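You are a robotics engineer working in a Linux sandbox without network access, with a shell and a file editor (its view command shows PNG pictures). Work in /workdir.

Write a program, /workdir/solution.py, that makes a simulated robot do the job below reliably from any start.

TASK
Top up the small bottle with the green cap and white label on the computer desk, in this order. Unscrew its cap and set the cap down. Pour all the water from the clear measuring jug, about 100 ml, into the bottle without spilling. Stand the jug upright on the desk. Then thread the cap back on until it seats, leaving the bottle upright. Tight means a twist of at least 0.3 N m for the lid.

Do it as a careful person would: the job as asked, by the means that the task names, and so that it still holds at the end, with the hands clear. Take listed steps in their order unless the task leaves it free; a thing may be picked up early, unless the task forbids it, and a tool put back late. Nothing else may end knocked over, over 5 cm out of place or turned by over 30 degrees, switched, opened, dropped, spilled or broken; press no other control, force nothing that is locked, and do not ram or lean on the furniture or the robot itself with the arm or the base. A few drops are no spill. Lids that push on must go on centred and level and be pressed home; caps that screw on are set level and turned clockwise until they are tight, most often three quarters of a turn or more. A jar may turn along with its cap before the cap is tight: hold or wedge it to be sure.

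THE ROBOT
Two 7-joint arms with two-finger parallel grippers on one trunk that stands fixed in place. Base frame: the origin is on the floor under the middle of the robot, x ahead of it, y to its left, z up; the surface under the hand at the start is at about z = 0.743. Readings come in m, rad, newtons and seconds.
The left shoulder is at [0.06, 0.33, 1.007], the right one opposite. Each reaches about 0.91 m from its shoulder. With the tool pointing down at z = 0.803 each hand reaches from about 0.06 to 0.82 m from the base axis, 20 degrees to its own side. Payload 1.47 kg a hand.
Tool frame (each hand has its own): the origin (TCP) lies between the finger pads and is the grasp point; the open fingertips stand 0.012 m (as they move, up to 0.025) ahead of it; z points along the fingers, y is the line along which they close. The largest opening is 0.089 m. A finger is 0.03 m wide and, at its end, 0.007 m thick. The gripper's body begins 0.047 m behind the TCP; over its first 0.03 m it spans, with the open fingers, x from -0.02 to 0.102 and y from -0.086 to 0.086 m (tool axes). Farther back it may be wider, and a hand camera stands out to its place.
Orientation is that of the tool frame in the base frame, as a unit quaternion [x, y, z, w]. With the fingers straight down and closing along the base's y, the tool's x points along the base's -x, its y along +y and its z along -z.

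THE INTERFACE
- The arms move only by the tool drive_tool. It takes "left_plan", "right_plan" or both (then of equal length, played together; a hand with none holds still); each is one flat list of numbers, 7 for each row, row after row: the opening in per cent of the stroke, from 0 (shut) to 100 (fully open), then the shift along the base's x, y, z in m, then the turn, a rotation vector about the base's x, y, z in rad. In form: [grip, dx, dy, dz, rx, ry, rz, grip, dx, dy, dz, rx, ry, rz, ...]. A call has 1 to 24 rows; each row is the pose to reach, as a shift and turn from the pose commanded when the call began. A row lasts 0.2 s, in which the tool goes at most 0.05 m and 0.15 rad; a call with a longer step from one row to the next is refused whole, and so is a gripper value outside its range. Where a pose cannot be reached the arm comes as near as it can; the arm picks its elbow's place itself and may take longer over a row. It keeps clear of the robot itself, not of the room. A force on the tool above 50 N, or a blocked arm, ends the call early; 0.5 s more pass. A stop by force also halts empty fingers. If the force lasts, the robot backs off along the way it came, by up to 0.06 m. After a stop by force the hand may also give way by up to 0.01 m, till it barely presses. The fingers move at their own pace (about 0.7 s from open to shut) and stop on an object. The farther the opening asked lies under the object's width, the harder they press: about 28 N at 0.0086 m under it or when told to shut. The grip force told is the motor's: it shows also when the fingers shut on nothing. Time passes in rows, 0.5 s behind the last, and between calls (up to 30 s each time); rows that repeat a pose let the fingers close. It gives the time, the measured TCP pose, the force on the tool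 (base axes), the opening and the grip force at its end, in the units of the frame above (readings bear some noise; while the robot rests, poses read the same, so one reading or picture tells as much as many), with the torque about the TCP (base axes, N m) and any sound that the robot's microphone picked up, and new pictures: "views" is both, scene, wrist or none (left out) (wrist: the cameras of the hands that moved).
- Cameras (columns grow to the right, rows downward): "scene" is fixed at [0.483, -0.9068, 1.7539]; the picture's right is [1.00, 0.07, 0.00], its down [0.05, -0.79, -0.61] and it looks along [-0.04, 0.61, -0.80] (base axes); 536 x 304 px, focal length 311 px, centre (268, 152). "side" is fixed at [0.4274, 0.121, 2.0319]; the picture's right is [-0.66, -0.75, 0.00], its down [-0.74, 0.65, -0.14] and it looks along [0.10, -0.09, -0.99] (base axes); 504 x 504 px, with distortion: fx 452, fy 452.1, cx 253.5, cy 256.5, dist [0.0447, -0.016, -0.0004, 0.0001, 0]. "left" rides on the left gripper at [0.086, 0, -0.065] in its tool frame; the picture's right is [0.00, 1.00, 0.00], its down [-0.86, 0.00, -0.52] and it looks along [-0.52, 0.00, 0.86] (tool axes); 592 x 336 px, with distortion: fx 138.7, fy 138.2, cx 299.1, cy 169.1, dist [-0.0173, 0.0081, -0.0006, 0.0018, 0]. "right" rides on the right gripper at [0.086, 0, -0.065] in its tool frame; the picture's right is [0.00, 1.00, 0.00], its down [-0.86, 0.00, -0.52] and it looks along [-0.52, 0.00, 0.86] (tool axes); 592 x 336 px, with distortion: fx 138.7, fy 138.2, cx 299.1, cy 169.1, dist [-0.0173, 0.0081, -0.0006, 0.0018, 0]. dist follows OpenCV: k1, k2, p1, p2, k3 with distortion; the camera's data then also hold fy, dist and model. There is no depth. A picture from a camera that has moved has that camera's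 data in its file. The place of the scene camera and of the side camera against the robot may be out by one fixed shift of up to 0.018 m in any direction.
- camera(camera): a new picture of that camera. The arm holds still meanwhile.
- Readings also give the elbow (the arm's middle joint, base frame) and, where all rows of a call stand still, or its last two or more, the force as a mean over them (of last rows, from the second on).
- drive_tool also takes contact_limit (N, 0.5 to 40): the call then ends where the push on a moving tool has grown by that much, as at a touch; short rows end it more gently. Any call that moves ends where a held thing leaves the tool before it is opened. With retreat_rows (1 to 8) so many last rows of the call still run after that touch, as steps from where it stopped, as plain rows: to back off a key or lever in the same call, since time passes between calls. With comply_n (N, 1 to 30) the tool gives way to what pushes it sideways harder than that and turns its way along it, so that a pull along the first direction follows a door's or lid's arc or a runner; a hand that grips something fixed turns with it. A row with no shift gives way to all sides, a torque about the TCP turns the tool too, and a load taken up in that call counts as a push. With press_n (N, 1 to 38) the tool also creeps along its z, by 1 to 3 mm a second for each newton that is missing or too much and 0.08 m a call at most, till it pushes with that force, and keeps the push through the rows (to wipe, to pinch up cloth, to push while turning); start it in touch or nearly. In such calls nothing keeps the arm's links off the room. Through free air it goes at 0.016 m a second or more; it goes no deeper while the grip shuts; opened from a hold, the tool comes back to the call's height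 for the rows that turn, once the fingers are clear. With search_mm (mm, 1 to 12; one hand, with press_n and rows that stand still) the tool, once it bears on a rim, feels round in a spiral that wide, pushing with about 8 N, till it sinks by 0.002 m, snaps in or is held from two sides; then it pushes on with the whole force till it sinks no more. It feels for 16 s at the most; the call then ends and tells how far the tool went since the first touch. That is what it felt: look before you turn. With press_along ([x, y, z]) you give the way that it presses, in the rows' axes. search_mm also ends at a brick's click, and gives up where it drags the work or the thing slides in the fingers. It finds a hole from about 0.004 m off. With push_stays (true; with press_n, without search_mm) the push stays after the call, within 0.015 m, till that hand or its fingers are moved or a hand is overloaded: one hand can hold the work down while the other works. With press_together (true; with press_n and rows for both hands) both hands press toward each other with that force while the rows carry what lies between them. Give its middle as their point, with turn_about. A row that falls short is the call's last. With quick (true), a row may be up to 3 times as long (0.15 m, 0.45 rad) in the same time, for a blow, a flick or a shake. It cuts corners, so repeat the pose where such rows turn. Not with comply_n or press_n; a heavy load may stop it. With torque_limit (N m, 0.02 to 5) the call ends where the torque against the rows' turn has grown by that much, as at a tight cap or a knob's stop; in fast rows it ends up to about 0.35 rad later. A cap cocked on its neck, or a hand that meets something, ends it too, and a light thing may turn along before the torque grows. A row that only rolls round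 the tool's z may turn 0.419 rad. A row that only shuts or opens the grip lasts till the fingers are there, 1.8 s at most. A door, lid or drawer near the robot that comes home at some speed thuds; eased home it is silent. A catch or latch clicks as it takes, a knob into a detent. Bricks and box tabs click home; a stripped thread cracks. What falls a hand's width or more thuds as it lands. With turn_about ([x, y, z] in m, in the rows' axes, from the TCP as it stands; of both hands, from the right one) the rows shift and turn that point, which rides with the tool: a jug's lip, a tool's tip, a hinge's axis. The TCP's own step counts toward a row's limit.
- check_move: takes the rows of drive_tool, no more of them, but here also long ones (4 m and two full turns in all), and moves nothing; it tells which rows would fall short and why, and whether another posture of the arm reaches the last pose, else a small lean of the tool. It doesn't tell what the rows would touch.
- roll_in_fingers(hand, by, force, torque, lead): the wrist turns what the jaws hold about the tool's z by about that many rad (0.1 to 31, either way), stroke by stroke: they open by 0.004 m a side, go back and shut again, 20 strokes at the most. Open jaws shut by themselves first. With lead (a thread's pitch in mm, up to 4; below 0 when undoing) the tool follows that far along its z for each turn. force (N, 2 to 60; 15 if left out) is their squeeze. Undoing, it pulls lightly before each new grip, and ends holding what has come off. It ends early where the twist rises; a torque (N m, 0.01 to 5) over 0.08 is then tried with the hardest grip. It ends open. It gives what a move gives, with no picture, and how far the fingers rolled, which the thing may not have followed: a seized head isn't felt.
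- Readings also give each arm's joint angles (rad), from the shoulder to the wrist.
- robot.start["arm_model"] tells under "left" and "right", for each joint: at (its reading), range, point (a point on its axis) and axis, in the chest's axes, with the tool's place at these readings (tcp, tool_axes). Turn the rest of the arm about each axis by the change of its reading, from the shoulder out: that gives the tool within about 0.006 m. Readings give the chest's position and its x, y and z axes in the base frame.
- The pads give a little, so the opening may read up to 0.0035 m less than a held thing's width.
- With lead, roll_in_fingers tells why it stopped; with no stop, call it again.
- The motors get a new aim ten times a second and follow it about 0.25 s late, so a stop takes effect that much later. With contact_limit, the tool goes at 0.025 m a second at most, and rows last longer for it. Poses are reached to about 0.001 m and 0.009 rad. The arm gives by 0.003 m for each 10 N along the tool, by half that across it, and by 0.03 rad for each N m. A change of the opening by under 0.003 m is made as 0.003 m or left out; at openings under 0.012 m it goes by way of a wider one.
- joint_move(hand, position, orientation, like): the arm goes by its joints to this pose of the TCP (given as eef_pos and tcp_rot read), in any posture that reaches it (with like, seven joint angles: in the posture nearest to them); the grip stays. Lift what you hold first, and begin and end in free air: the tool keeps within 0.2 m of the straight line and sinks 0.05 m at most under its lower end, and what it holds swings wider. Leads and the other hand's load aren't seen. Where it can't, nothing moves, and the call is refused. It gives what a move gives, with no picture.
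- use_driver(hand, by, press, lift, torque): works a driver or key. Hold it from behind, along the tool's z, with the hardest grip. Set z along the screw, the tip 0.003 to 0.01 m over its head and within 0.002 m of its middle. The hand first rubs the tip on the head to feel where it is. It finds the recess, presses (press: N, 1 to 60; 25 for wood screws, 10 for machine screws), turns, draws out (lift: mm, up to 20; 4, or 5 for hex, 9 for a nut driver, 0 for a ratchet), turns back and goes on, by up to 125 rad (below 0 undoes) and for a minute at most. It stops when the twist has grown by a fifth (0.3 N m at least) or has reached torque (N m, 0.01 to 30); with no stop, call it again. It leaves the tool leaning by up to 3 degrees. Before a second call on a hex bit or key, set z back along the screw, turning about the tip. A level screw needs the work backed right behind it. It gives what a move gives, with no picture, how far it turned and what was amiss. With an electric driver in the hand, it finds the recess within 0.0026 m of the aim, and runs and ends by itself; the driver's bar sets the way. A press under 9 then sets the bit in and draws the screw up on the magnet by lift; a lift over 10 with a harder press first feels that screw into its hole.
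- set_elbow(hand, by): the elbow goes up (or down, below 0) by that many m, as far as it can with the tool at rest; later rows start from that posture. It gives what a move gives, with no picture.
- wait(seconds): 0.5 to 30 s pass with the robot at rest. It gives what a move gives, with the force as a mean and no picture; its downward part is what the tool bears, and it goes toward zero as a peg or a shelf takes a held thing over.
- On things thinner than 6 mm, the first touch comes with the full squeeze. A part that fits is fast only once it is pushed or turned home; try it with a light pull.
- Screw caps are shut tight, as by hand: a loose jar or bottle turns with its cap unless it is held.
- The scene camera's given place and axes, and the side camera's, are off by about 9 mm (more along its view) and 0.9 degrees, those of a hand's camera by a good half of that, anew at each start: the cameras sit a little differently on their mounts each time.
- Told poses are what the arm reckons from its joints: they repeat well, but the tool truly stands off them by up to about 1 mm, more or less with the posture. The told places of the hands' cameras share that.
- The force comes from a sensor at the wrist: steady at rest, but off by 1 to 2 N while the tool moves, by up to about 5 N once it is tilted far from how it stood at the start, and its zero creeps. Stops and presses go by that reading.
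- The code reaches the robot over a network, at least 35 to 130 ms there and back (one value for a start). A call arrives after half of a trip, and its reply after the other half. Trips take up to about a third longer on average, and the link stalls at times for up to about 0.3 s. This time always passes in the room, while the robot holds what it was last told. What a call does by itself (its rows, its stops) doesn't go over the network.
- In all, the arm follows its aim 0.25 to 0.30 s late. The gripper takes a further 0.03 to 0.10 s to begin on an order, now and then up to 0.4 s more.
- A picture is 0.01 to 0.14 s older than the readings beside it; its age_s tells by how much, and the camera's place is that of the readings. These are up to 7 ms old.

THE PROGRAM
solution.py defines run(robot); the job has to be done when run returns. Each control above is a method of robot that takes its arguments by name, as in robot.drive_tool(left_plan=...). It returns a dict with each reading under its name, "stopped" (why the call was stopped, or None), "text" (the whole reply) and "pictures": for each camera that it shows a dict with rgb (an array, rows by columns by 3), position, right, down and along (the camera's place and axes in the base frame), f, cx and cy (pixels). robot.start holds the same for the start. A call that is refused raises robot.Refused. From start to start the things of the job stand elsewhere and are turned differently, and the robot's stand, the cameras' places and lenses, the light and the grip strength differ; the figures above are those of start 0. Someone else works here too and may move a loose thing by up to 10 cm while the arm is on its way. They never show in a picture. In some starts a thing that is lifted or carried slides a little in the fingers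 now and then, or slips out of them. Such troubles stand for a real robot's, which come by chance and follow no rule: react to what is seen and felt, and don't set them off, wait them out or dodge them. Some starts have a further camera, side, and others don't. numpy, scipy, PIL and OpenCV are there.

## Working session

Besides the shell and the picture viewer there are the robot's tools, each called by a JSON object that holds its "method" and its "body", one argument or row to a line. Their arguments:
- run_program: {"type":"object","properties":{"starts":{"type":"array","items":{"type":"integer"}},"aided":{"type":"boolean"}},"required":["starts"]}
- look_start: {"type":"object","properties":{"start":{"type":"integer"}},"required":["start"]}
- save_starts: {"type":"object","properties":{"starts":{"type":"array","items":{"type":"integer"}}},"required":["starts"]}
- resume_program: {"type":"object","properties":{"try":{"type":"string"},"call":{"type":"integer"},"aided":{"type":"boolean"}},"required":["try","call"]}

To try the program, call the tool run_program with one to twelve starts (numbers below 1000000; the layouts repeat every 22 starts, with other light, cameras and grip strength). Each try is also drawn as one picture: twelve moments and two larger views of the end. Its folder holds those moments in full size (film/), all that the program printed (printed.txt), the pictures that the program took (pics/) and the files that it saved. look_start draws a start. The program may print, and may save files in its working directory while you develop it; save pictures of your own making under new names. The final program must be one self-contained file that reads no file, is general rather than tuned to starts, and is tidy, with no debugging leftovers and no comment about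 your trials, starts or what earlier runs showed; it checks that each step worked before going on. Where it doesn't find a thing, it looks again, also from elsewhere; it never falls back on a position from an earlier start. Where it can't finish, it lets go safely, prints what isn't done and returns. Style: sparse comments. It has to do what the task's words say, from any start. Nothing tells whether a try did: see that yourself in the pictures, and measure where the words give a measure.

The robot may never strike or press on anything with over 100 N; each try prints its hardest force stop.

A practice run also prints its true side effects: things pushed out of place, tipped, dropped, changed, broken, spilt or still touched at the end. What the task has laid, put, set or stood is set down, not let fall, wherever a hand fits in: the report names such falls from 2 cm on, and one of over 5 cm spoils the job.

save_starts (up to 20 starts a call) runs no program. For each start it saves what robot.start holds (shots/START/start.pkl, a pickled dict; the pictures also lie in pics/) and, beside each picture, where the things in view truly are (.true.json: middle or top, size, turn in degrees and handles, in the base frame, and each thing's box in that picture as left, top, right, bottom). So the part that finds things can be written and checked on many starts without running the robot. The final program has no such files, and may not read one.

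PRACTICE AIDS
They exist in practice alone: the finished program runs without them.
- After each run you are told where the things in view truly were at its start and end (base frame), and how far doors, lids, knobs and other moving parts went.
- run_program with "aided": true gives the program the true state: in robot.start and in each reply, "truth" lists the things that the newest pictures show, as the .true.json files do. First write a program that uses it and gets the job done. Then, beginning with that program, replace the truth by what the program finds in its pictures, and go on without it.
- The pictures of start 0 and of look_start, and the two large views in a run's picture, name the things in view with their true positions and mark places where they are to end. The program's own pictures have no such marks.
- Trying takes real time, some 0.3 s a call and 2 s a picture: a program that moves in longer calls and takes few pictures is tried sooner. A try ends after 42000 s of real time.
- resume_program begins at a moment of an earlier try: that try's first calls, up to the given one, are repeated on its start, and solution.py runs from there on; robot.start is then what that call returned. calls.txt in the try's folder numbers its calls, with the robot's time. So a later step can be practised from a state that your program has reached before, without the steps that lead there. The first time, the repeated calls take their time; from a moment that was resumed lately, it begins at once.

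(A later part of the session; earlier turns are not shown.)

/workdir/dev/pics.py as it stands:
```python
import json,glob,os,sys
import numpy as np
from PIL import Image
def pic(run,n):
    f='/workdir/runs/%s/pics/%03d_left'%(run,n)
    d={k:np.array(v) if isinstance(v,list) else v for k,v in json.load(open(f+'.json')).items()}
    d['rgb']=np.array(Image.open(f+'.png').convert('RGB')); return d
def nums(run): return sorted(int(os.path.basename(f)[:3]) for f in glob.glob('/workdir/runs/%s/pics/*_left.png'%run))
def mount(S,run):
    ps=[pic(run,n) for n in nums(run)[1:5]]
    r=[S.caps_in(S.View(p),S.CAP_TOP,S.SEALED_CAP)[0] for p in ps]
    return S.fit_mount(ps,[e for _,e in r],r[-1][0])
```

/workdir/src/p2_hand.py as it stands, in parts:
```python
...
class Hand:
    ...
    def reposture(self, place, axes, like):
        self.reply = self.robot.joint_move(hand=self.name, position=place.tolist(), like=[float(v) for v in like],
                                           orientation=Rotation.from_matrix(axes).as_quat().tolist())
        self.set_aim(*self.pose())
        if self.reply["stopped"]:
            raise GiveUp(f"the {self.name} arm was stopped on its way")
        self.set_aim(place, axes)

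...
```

View /workdir/dev/v43.png

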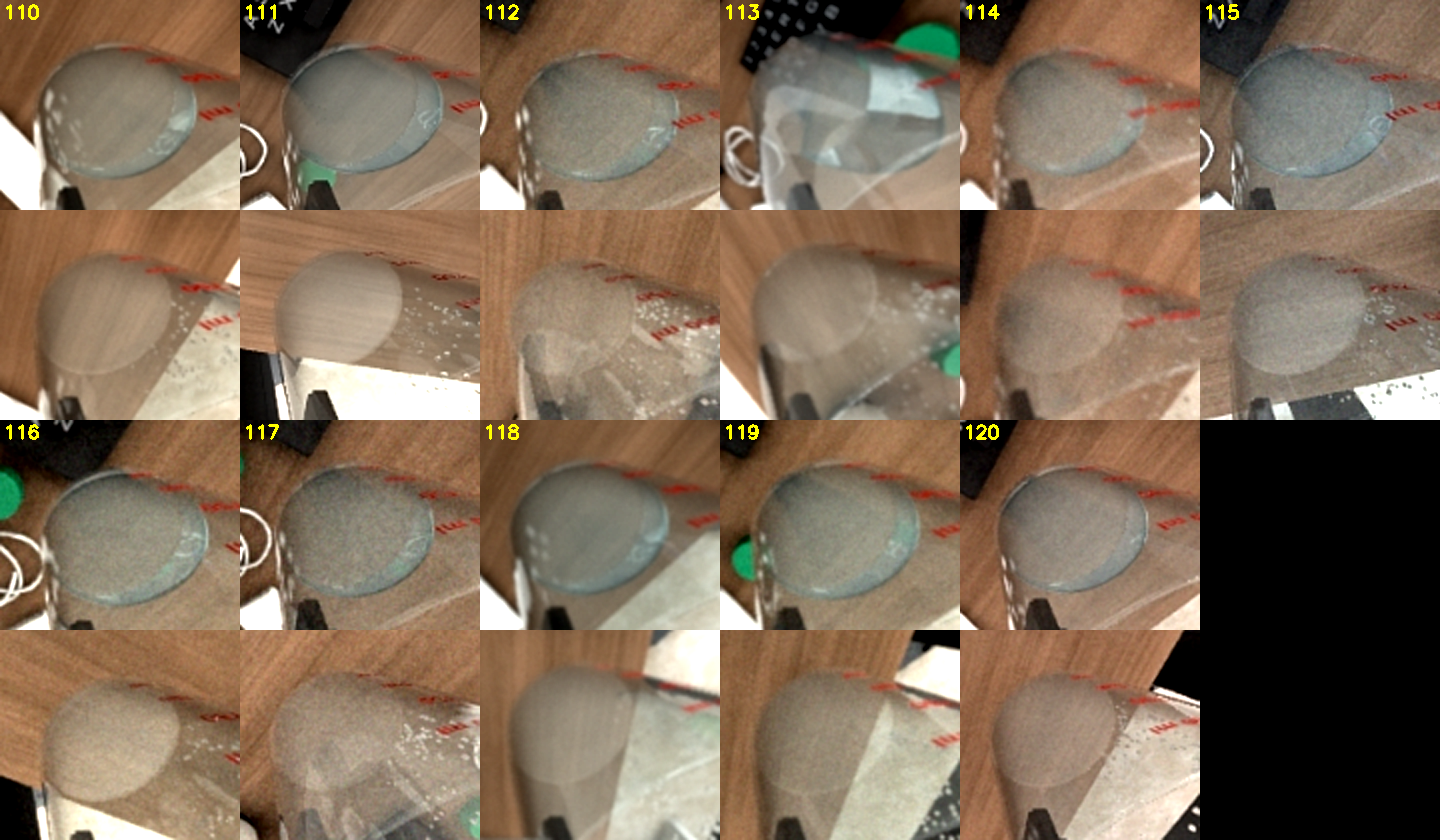

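```bash
cd /workdir/dev; cat > t44.py <<'E'
import sys,cv2
from pics import *
run=sys.argv[1]; a=int(sys.argv[2]); b=int(sys.argv[3])
ims=[]
for n in nums(run)[a:b]:
    p=pic(run,n); im=cv2.resize(p['rgb'][20:300,110:490],None,fx=1,fy=1).copy()
    cv2.putText(im,'%d %s'%(n,np.round(p['position'],2)),(3,16),0,.5,(255,255,0),2); ims.append(im)
while len(ims)%4: ims.append(ims[0]*0)
Image.fromarray(np.vstack([np.hstack(ims[k:k+4]) for k in range(0,len(ims),4)])).save('/workdir/dev/v44_%s.png'%run[-3:])
print(run,nums(run))
E
python3 t44.py 036_start114 8 28; python3 t44.py 036_start118 8 28; python3 t44.py 036_start113 6 30; cd ..; for s in 113 118; do echo == $s; awk '{printf "%s:%s(%s) ", $1,$4,$2}' runs/036_start$s/calls.txt; echo; done
```

```text
036_start114 [0, 6, 8, 12, 16, 18, 20, 23, 25, 27, 30, 33, 35, 38, 75, 77, 82, 99, 101, 104, 109, 112, 114, 116, 120, 130, 134, 136, 148, 161, 167, 171, 176, 178, 185]
036_start118 [0, 6, 8, 12, 16, 18, 20, 23, 25, 27, 30, 33, 36, 38, 77, 79, 83, 93, 96, 100, 104, 106, 144, 158, 162, 163, 166, 172]
036_start113 [0, 6, 8, 12, 16, 18, 20, 23, 25, 27, 30, 33, 36, 38, 74, 77, 80, 93, 95, 99, 101, 114, 126, 129, 133, 137, 139, 142, 144, 146, 149, 152, 157]
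== 113
1:joint_move(2.4) 2:drive_tool(3.9) 3:joint_move(6.1) 4:drive_tool(6.9) 5:camera(7.2) 6:drive_tool(9.9) 7:camera(10.2) 8:set_elbow(11.4) 9:drive_tool(14.2) 10:camera(14.5) 11:set_elbow(15.6) 12:drive_tool(18.4) 13:camera(18.7) 14:drive_tool(19.6) 15:camera(19.9) 16:drive_tool(21.8) 17:camera(22.1) 18:drive_tool(24.1) 19:camera(24.6) 20:drive_tool(26.4) 21:camera(26.7) 22:drive_tool(28.6) 23:camera(28.9) 24:drive_tool(30.6) 25:camera(31.0) 26:drive_tool(32.2) 27:drive_tool(33.9) 28:camera(34.2) 29:drive_tool(35.9) 30:camera(36.2) 31:drive_tool(39.2) 32:camera(39.5) 33:drive_tool(42.5) 34:drive_tool(44.1) 35:drive_tool(45.9) 36:drive_tool(47.3) 37:drive_tool(50.3) 38:drive_tool(51.9) 39:drive_tool(54.9) 40:drive_tool(56.7) 41:drive_tool(59.7) 42:drive_tool(60.9) 43:drive_tool(63.9) 44:drive_tool(65.1) 45:drive_tool(68.1) 46:drive_tool(69.3) 47:drive_tool(72.3) 48:drive_tool(74.1) 49:drive_tool(77.1) 50:drive_tool(79.9) 51:drive_tool(81.1) 52:drive_tool(83.9) 53:drive_tool(89.3) 54:drive_tool(91.8) 55:drive_tool(94.0) 56:drive_tool(95.2) 57:drive_tool(97.8) 58:drive_tool(99.6) 59:camera(99.9) 60:drive_tool(100.9) 61:camera(101.3) 62:drive_tool(102.1) 63:drive_tool(104.7) 64:camera(105.0) 65:drive_tool(106.3) 66:wait(107.8) 67:drive_tool(109.0) 68:drive_tool(110.4) 69:drive_tool(111.9) 70:drive_tool(112.9) 71:wait(114.5) 72:set_elbow(115.6) 73:drive_tool(120.4) 74:camera(120.8) 75:drive_tool(122.5) 76:camera(122.8) 77:drive_tool(125.9) 78:set_elbow(127.5) 79:camera(127.8) 80:drive_tool(130.2) 81:camera(130.5) 82:drive_tool(136.2) 83:drive_tool(141.2) 84:drive_tool(143.1) 85:drive_tool(145.5) 86:set_elbow(146.9) 87:drive_tool(148.7) 88:set_elbow(150.0) 89:drive_tool(152.5) 90:drive_tool(157.3) 91:camera(157.6) 92:drive_tool(158.9) 93:wait(160.5) 94:drive_tool(162.6) 95:drive_tool(164.2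) 96:drive_tool(165.4) 97:drive_tool(166.7) 98:drive_tool(167.7) 99:wait(169.2) 100:drive_tool(170.4) 101:drive_tool(171.4) 102:camera(171.7) 103:drive_tool(172.9) 104:drive_tool(174.7) 105:camera(175.0) 106:drive_tool(175.8) 107:drive_tool(178.4) 108:camera(178.8) 109:drive_tool(179.6) 110:drive_tool(180.6) 111:drive_tool(182.6) 112:camera(182.9) 113:drive_tool(184.1) 114:camera(184.4) 115:drive_tool(186.8) 116:camera(187.1) 117:drive_tool(188.8) 118:camera(189.1) 119:drive_tool(192.1) 120:camera(192.4) 121:drive_tool(194.2) 122:drive_tool(196.2) 123:camera(196.6) 124:drive_tool(202.4) 125:camera(202.7) 126:drive_tool(204.7) 127:drive_tool(206.5) 128:drive_tool(208.9) 129:drive_tool(211.7) 130:camera(212.0) 131:drive_tool(212.8) 132:drive_tool(217.4) 133:drive_tool(221.4) 134:drive_tool(223.4) 135:drive_tool(226.4) 136:drive_tool(227.6) 137:drive_tool(231.4) 138:drive_tool(233.1) 139:drive_tool(236.1) 140:drive_tool(237.9) 141:drive_tool(241.9) 142:drive_tool(243.1) 143:drive_tool(244.3) 144:drive_tool(245.5) 145:drive_tool(246.7) 146:drive_tool(247.9) 147:drive_tool(249.1) 148:drive_tool(250.3) 149:drive_tool(251.6) 150:drive_tool(252.8) 151:drive_tool(254.0) 152:drive_tool(255.2) 153:drive_tool(256.4) 154:drive_tool(257.2) 155:drive_tool(258.2) 156:drive_tool(259.4) 157:drive_tool(260.6) 158:drive_tool(262.4) 159:drive_tool(263.4) 
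== 118
1:joint_move(2.4) 2:drive_tool(3.8) 3:joint_move(6.2) 4:drive_tool(7.0) 5:camera(7.3) 6:drive_tool(9.9) 7:camera(10.2) 8:set_elbow(11.4) 9:drive_tool(14.3) 10:camera(14.6) 11:set_elbow(15.8) 12:drive_tool(18.6) 13:camera(18.9) 14:drive_tool(19.7) 15:camera(20.1) 16:drive_tool(22.0) 17:camera(22.3) 18:drive_tool(24.1) 19:camera(24.5) 20:drive_tool(26.3) 21:camera(26.6) 22:drive_tool(28.4) 23:camera(28.8) 24:drive_tool(30.6) 25:camera(30.9) 26:drive_tool(32.1) 27:drive_tool(33.9) 28:camera(34.2) 29:drive_tool(35.6) 30:camera(36.0) 31:drive_tool(39.0) 32:camera(39.3) 33:drive_tool(41.6) 34:drive_tool(42.5) 35:drive_tool(44.3) 36:drive_tool(46.0) 37:drive_tool(49.0) 38:drive_tool(50.3) 39:drive_tool(53.3) 40:drive_tool(54.7) 41:drive_tool(57.7) 42:drive_tool(59.3) 43:drive_tool(62.3) 44:drive_tool(64.1) 45:drive_tool(67.1) 46:drive_tool(68.3) 47:drive_tool(71.3) 48:drive_tool(73.1) 49:drive_tool(76.1) 50:drive_tool(78.9) 51:drive_tool(80.1) 52:drive_tool(83.3) 53:drive_tool(88.7) 54:drive_tool(91.2) 55:drive_tool(93.7) 56:drive_tool(94.9) 57:drive_tool(97.3) 58:set_elbow(98.5) 59:drive_tool(101.9) 60:drive_tool(103.1) 61:camera(103.4) 62:drive_tool(104.4) 63:camera(104.7) 64:drive_tool(105.6) 65:drive_tool(108.2) 66:camera(108.5) 67:drive_tool(109.8) 68:wait(111.3) 69:drive_tool(112.5) 70:drive_tool(113.7) 71:drive_tool(115.2) 72:drive_tool(116.2) 73:wait(117.7) 74:drive_tool(120.1) 75:camera(120.5) 76:drive_tool(121.9) 77:camera(122.2) 78:set_elbow(123.6) 79:drive_tool(126.4) 80:set_elbow(128.3) 81:camera(128.7) 82:set_elbow(130.4) 83:drive_tool(131.4) 84:camera(131.8) 85:drive_tool(134.0) 86:camera(134.3) 87:drive_tool(140.9) 88:drive_tool(146.5) 89:drive_tool(148.3) 90:set_elbow(149.3) 91:drive_tool(150.9) 92:joint_move(151.7) 93:joint_move(152.6) 94:joint_move(153.4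) 95:joint_move(154.2) 96:joint_move(155.0) 97:joint_move(155.8) 98:joint_move(156.6) 99:joint_move(157.4) 100:drive_tool(159.2) 101:joint_move(160.1) 102:joint_move(161.0) 103:joint_move(162.0) 104:joint_move(162.9) 105:joint_move(164.0) 106:joint_move(164.9) 107:joint_move(165.8) 108:joint_move(166.7) 109:drive_tool(169.1) 110:joint_move(170.1) 111:joint_move(171.0) 112:joint_move(171.9) 113:joint_move(172.8) 114:joint_move(173.7) 115:joint_move(174.7) 116:joint_move(175.7) 117:joint_move(176.7) 118:drive_tool(179.1) 119:camera(179.4) 120:drive_tool(180.7) 121:wait(182.3) 122:set_elbow(183.8) 123:drive_tool(185.8) 124:drive_tool(187.2) 125:drive_tool(188.4) 126:drive_tool(189.6) 127:drive_tool(190.6) 128:wait(192.2) 129:drive_tool(193.4) 130:drive_tool(194.4) 131:camera(194.7) 132:drive_tool(195.6) 133:set_elbow(196.7) 134:drive_tool(200.7) 135:camera(201.0) 136:camera(201.3) 137:drive_tool(207.2) 138:camera(207.5) 139:drive_tool(209.5) 140:drive_tool(210.9) 141:drive_tool(213.3) 142:set_elbow(214.6) 143:drive_tool(217.8) 144:camera(218.1) 145:drive_tool(218.9) 146:drive_tool(223.3) 147:drive_tool(227.2) 148:drive_tool(228.4) 149:drive_tool(231.4) 150:drive_tool(232.8) 151:drive_tool(236.6) 152:drive_tool(237.8) 153:drive_tool(240.8) 154:drive_tool(242.3) 155:drive_tool(246.2) 156:drive_tool(247.4) 157:drive_tool(248.6) 158:drive_tool(249.8) 159:drive_tool(251.1) 160:drive_tool(252.3) 161:drive_tool(253.5) 162:drive_tool(254.7) 163:drive_tool(255.9) 164:drive_tool(257.1) 165:drive_tool(258.3) 166:drive_tool(259.5) 167:drive_tool(260.7) 168:drive_tool(261.5) 169:drive_tool(262.7) 170:drive_tool(264.3) 171:drive_tool(265.5) 172:drive_tool(267.3) 173:drive_tool(268.3) 
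```

View /workdir/dev/v44_114.png

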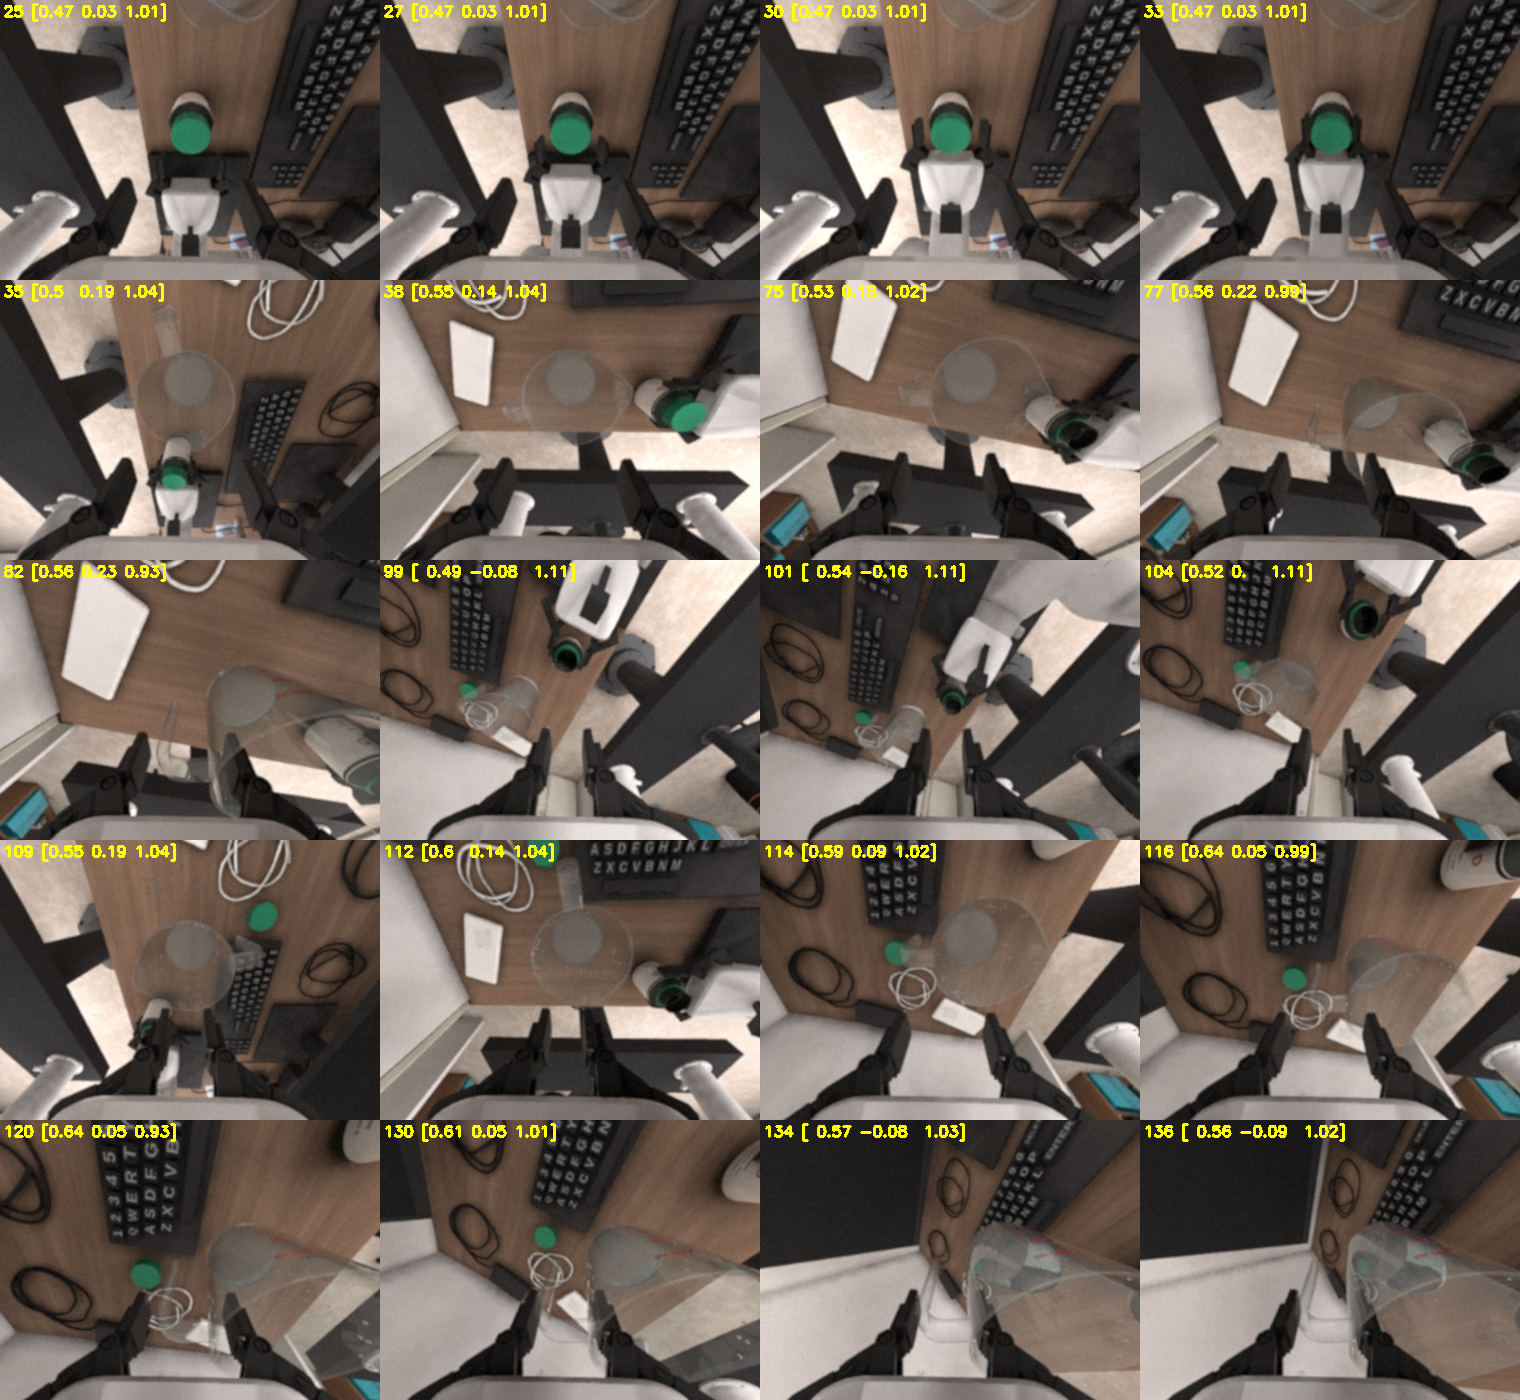

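View /workdir/dev/v44_113.png

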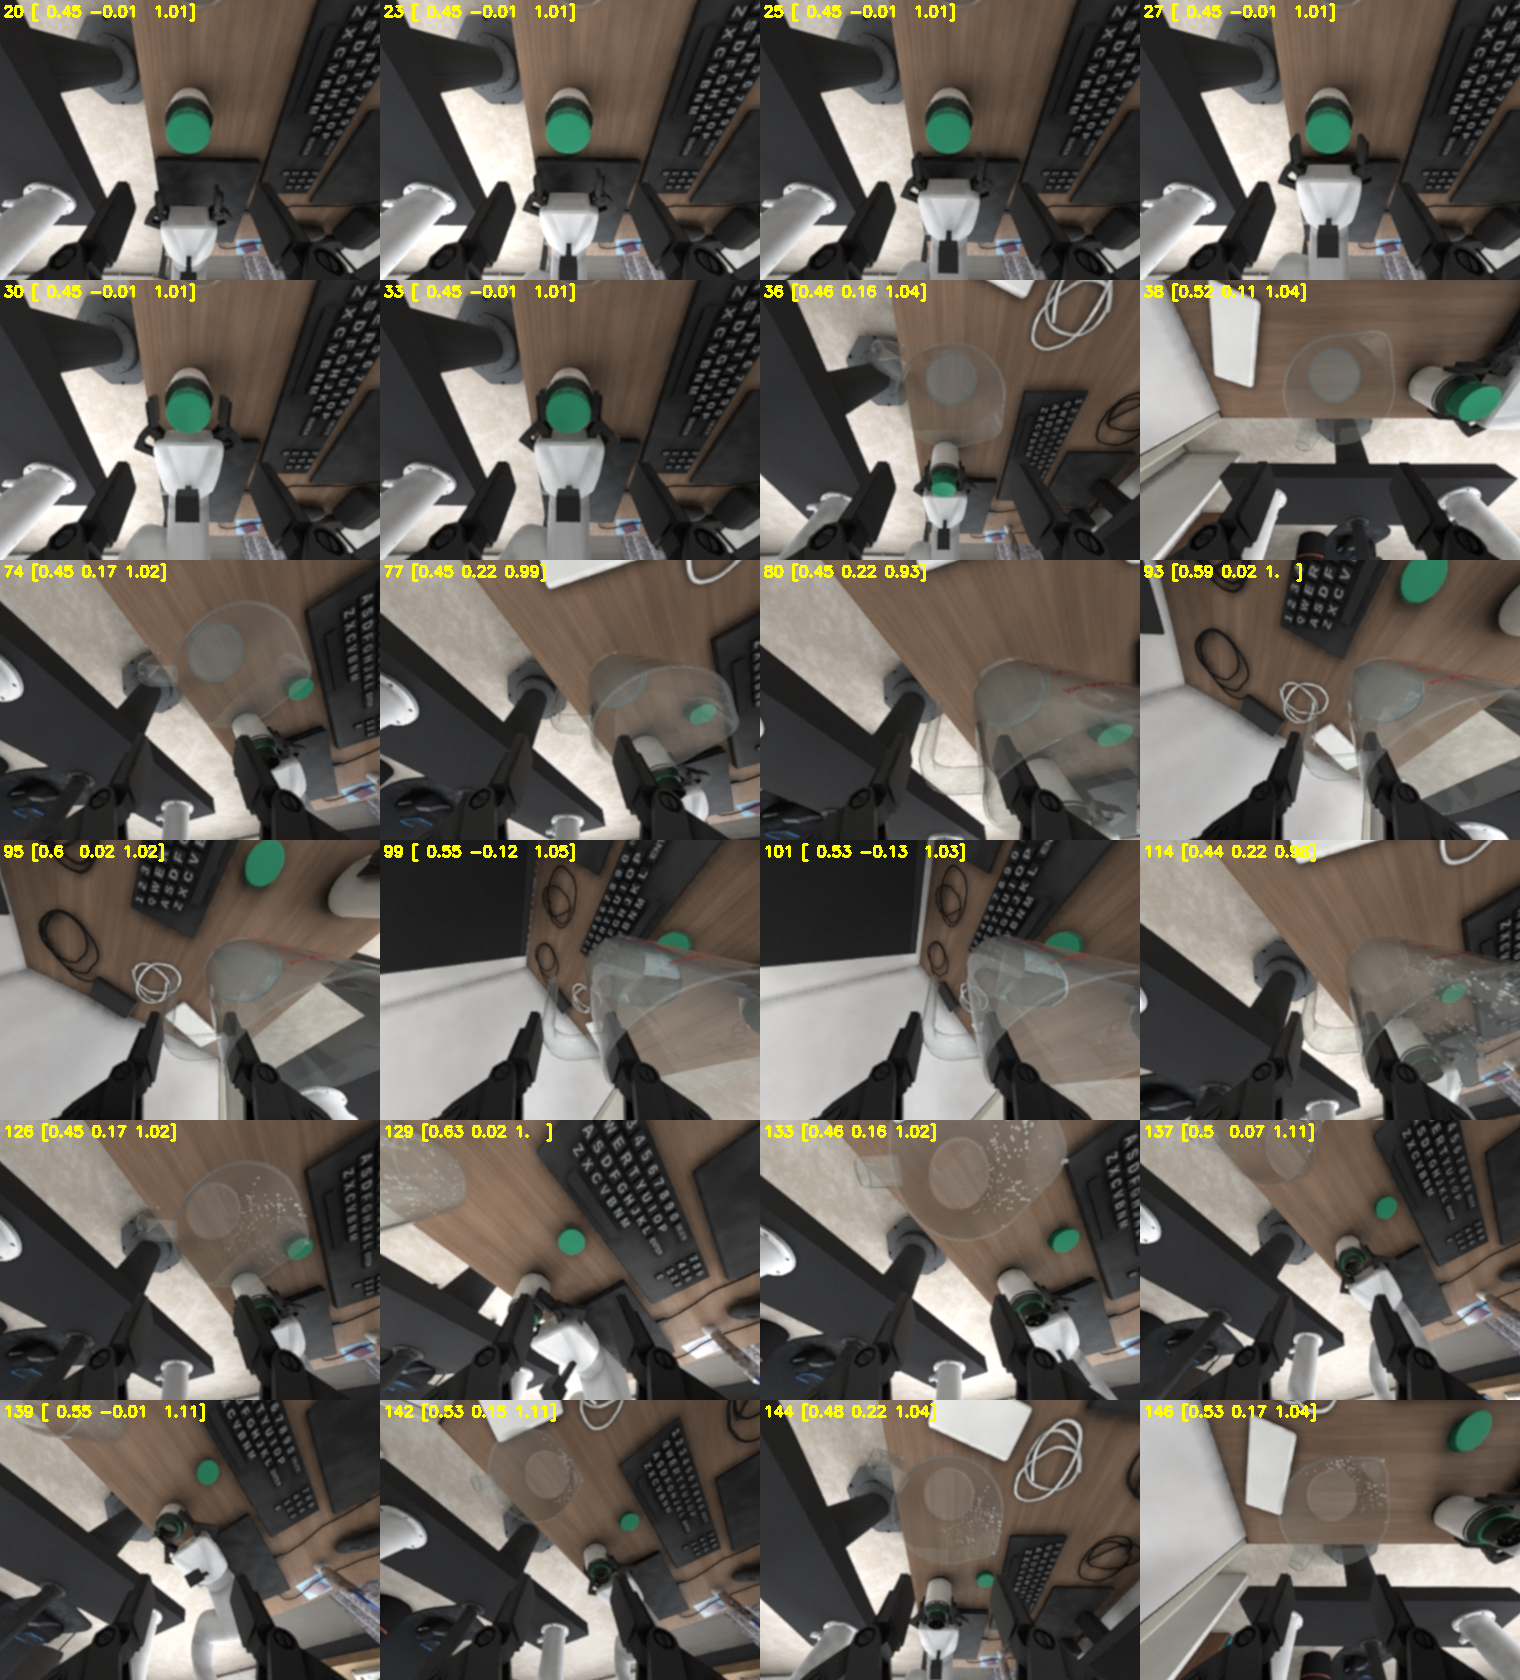

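View /workdir/runs/036_start114/film.png

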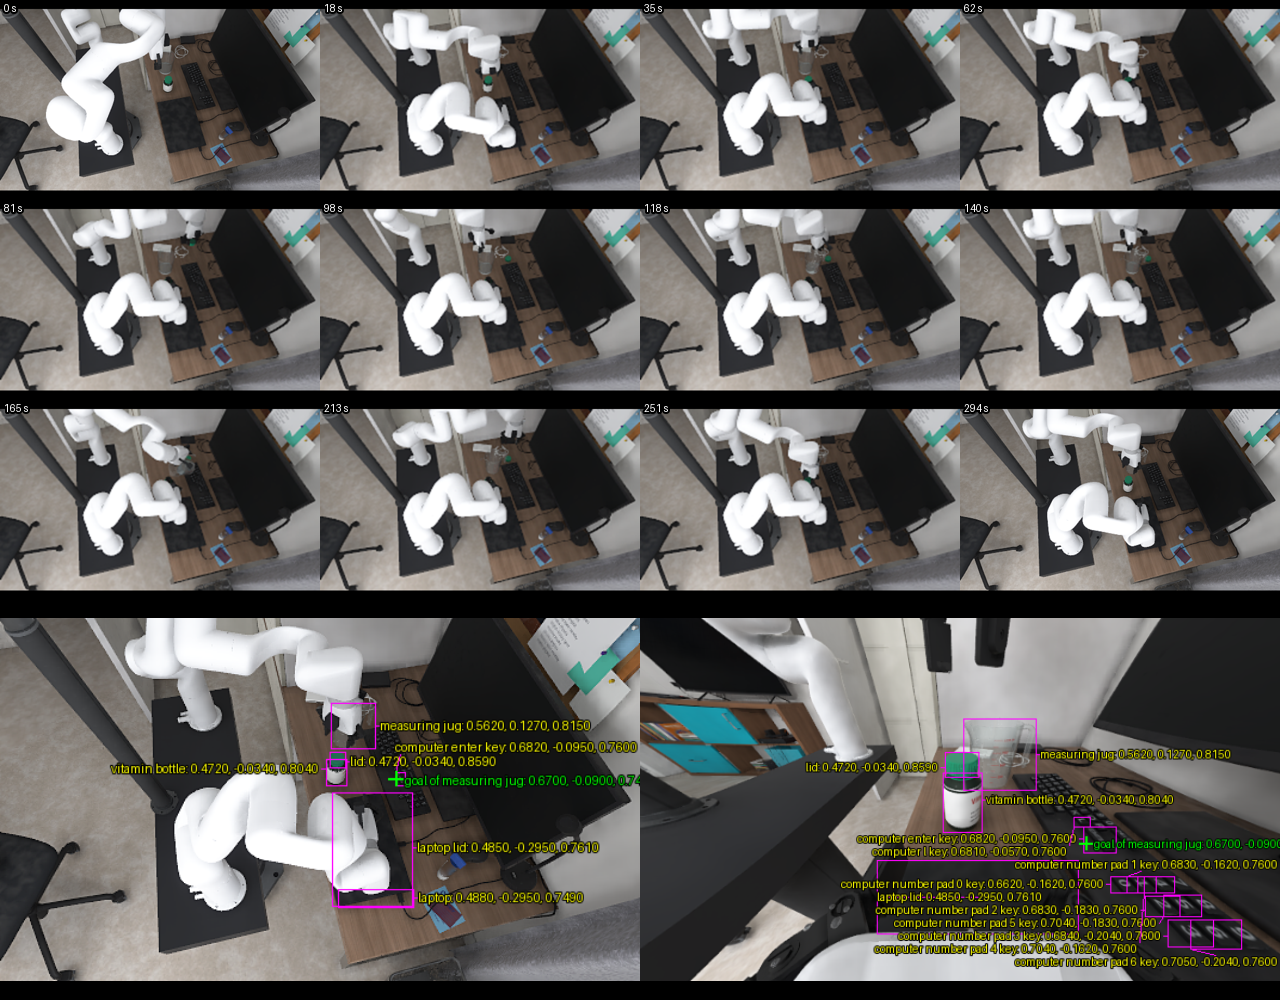

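```bash
cd /workdir; python3 -m py_compile solution.py && echo ok; cmp solution.py runs/036_start114/solution.py && echo same_as_run; grep -n "open(\|truth\|pickle\|imwrite\|\.save(" solution.py; grep -n "#" solution.py | cut -c1-160; grep -n "print(" solution.py
```

```text
ok
same_as_run
67:# ---------------------------------------------------------------- motion
72:# With its elbow swung inward this far, the left arm is clear of both the wall and the right arm.
238:            # Only a move by the joints takes the elbow over its highest place to a chosen side.
276:# ---------------------------------------------------------------- seeing the cap
342:# Off the bottle, the cap's lower edge lies in its own shade.
388:# ---------------------------------------------------------------- seeing the desk and the jug
441:# The jug's frame: origin under its axis, x toward the handle.
461:# Seen from above, the rim and the handle's edges catch the light.
466:# Seen from the hand that holds it: the near rim, the body's outline, the red scale and the blanks beside that.
570:# ---------------------------------------------------------------- the job
576:# Between these yaws the left fingers stay clear of the right hand's camera.
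585:# One finger goes inside the jug's back wall, the other outside its handle.
593:# Tilting the jug swings the elbow back toward the robot's mast, so it starts high.
606:    # The bottle; self.bottle is the top of its cap when that is on.
699:    # The cap; self.cap is the middle of its top where it was last seen or put.
719:                # A cap caught in the start of the thread comes free only if it is pulled as it turns.
906:    # The jug; self.jug is the middle of its base where it stands.
1045:        # A brisk, unbroken tilt keeps the stream together.
1101:    # Mishaps and the end.
1150:            print(f"Stopped: {trouble}. Not done: {', '.join(name for _, name in steps[done:])}.")
1156:            print(f"A hand is not clear: {trouble}.")
```

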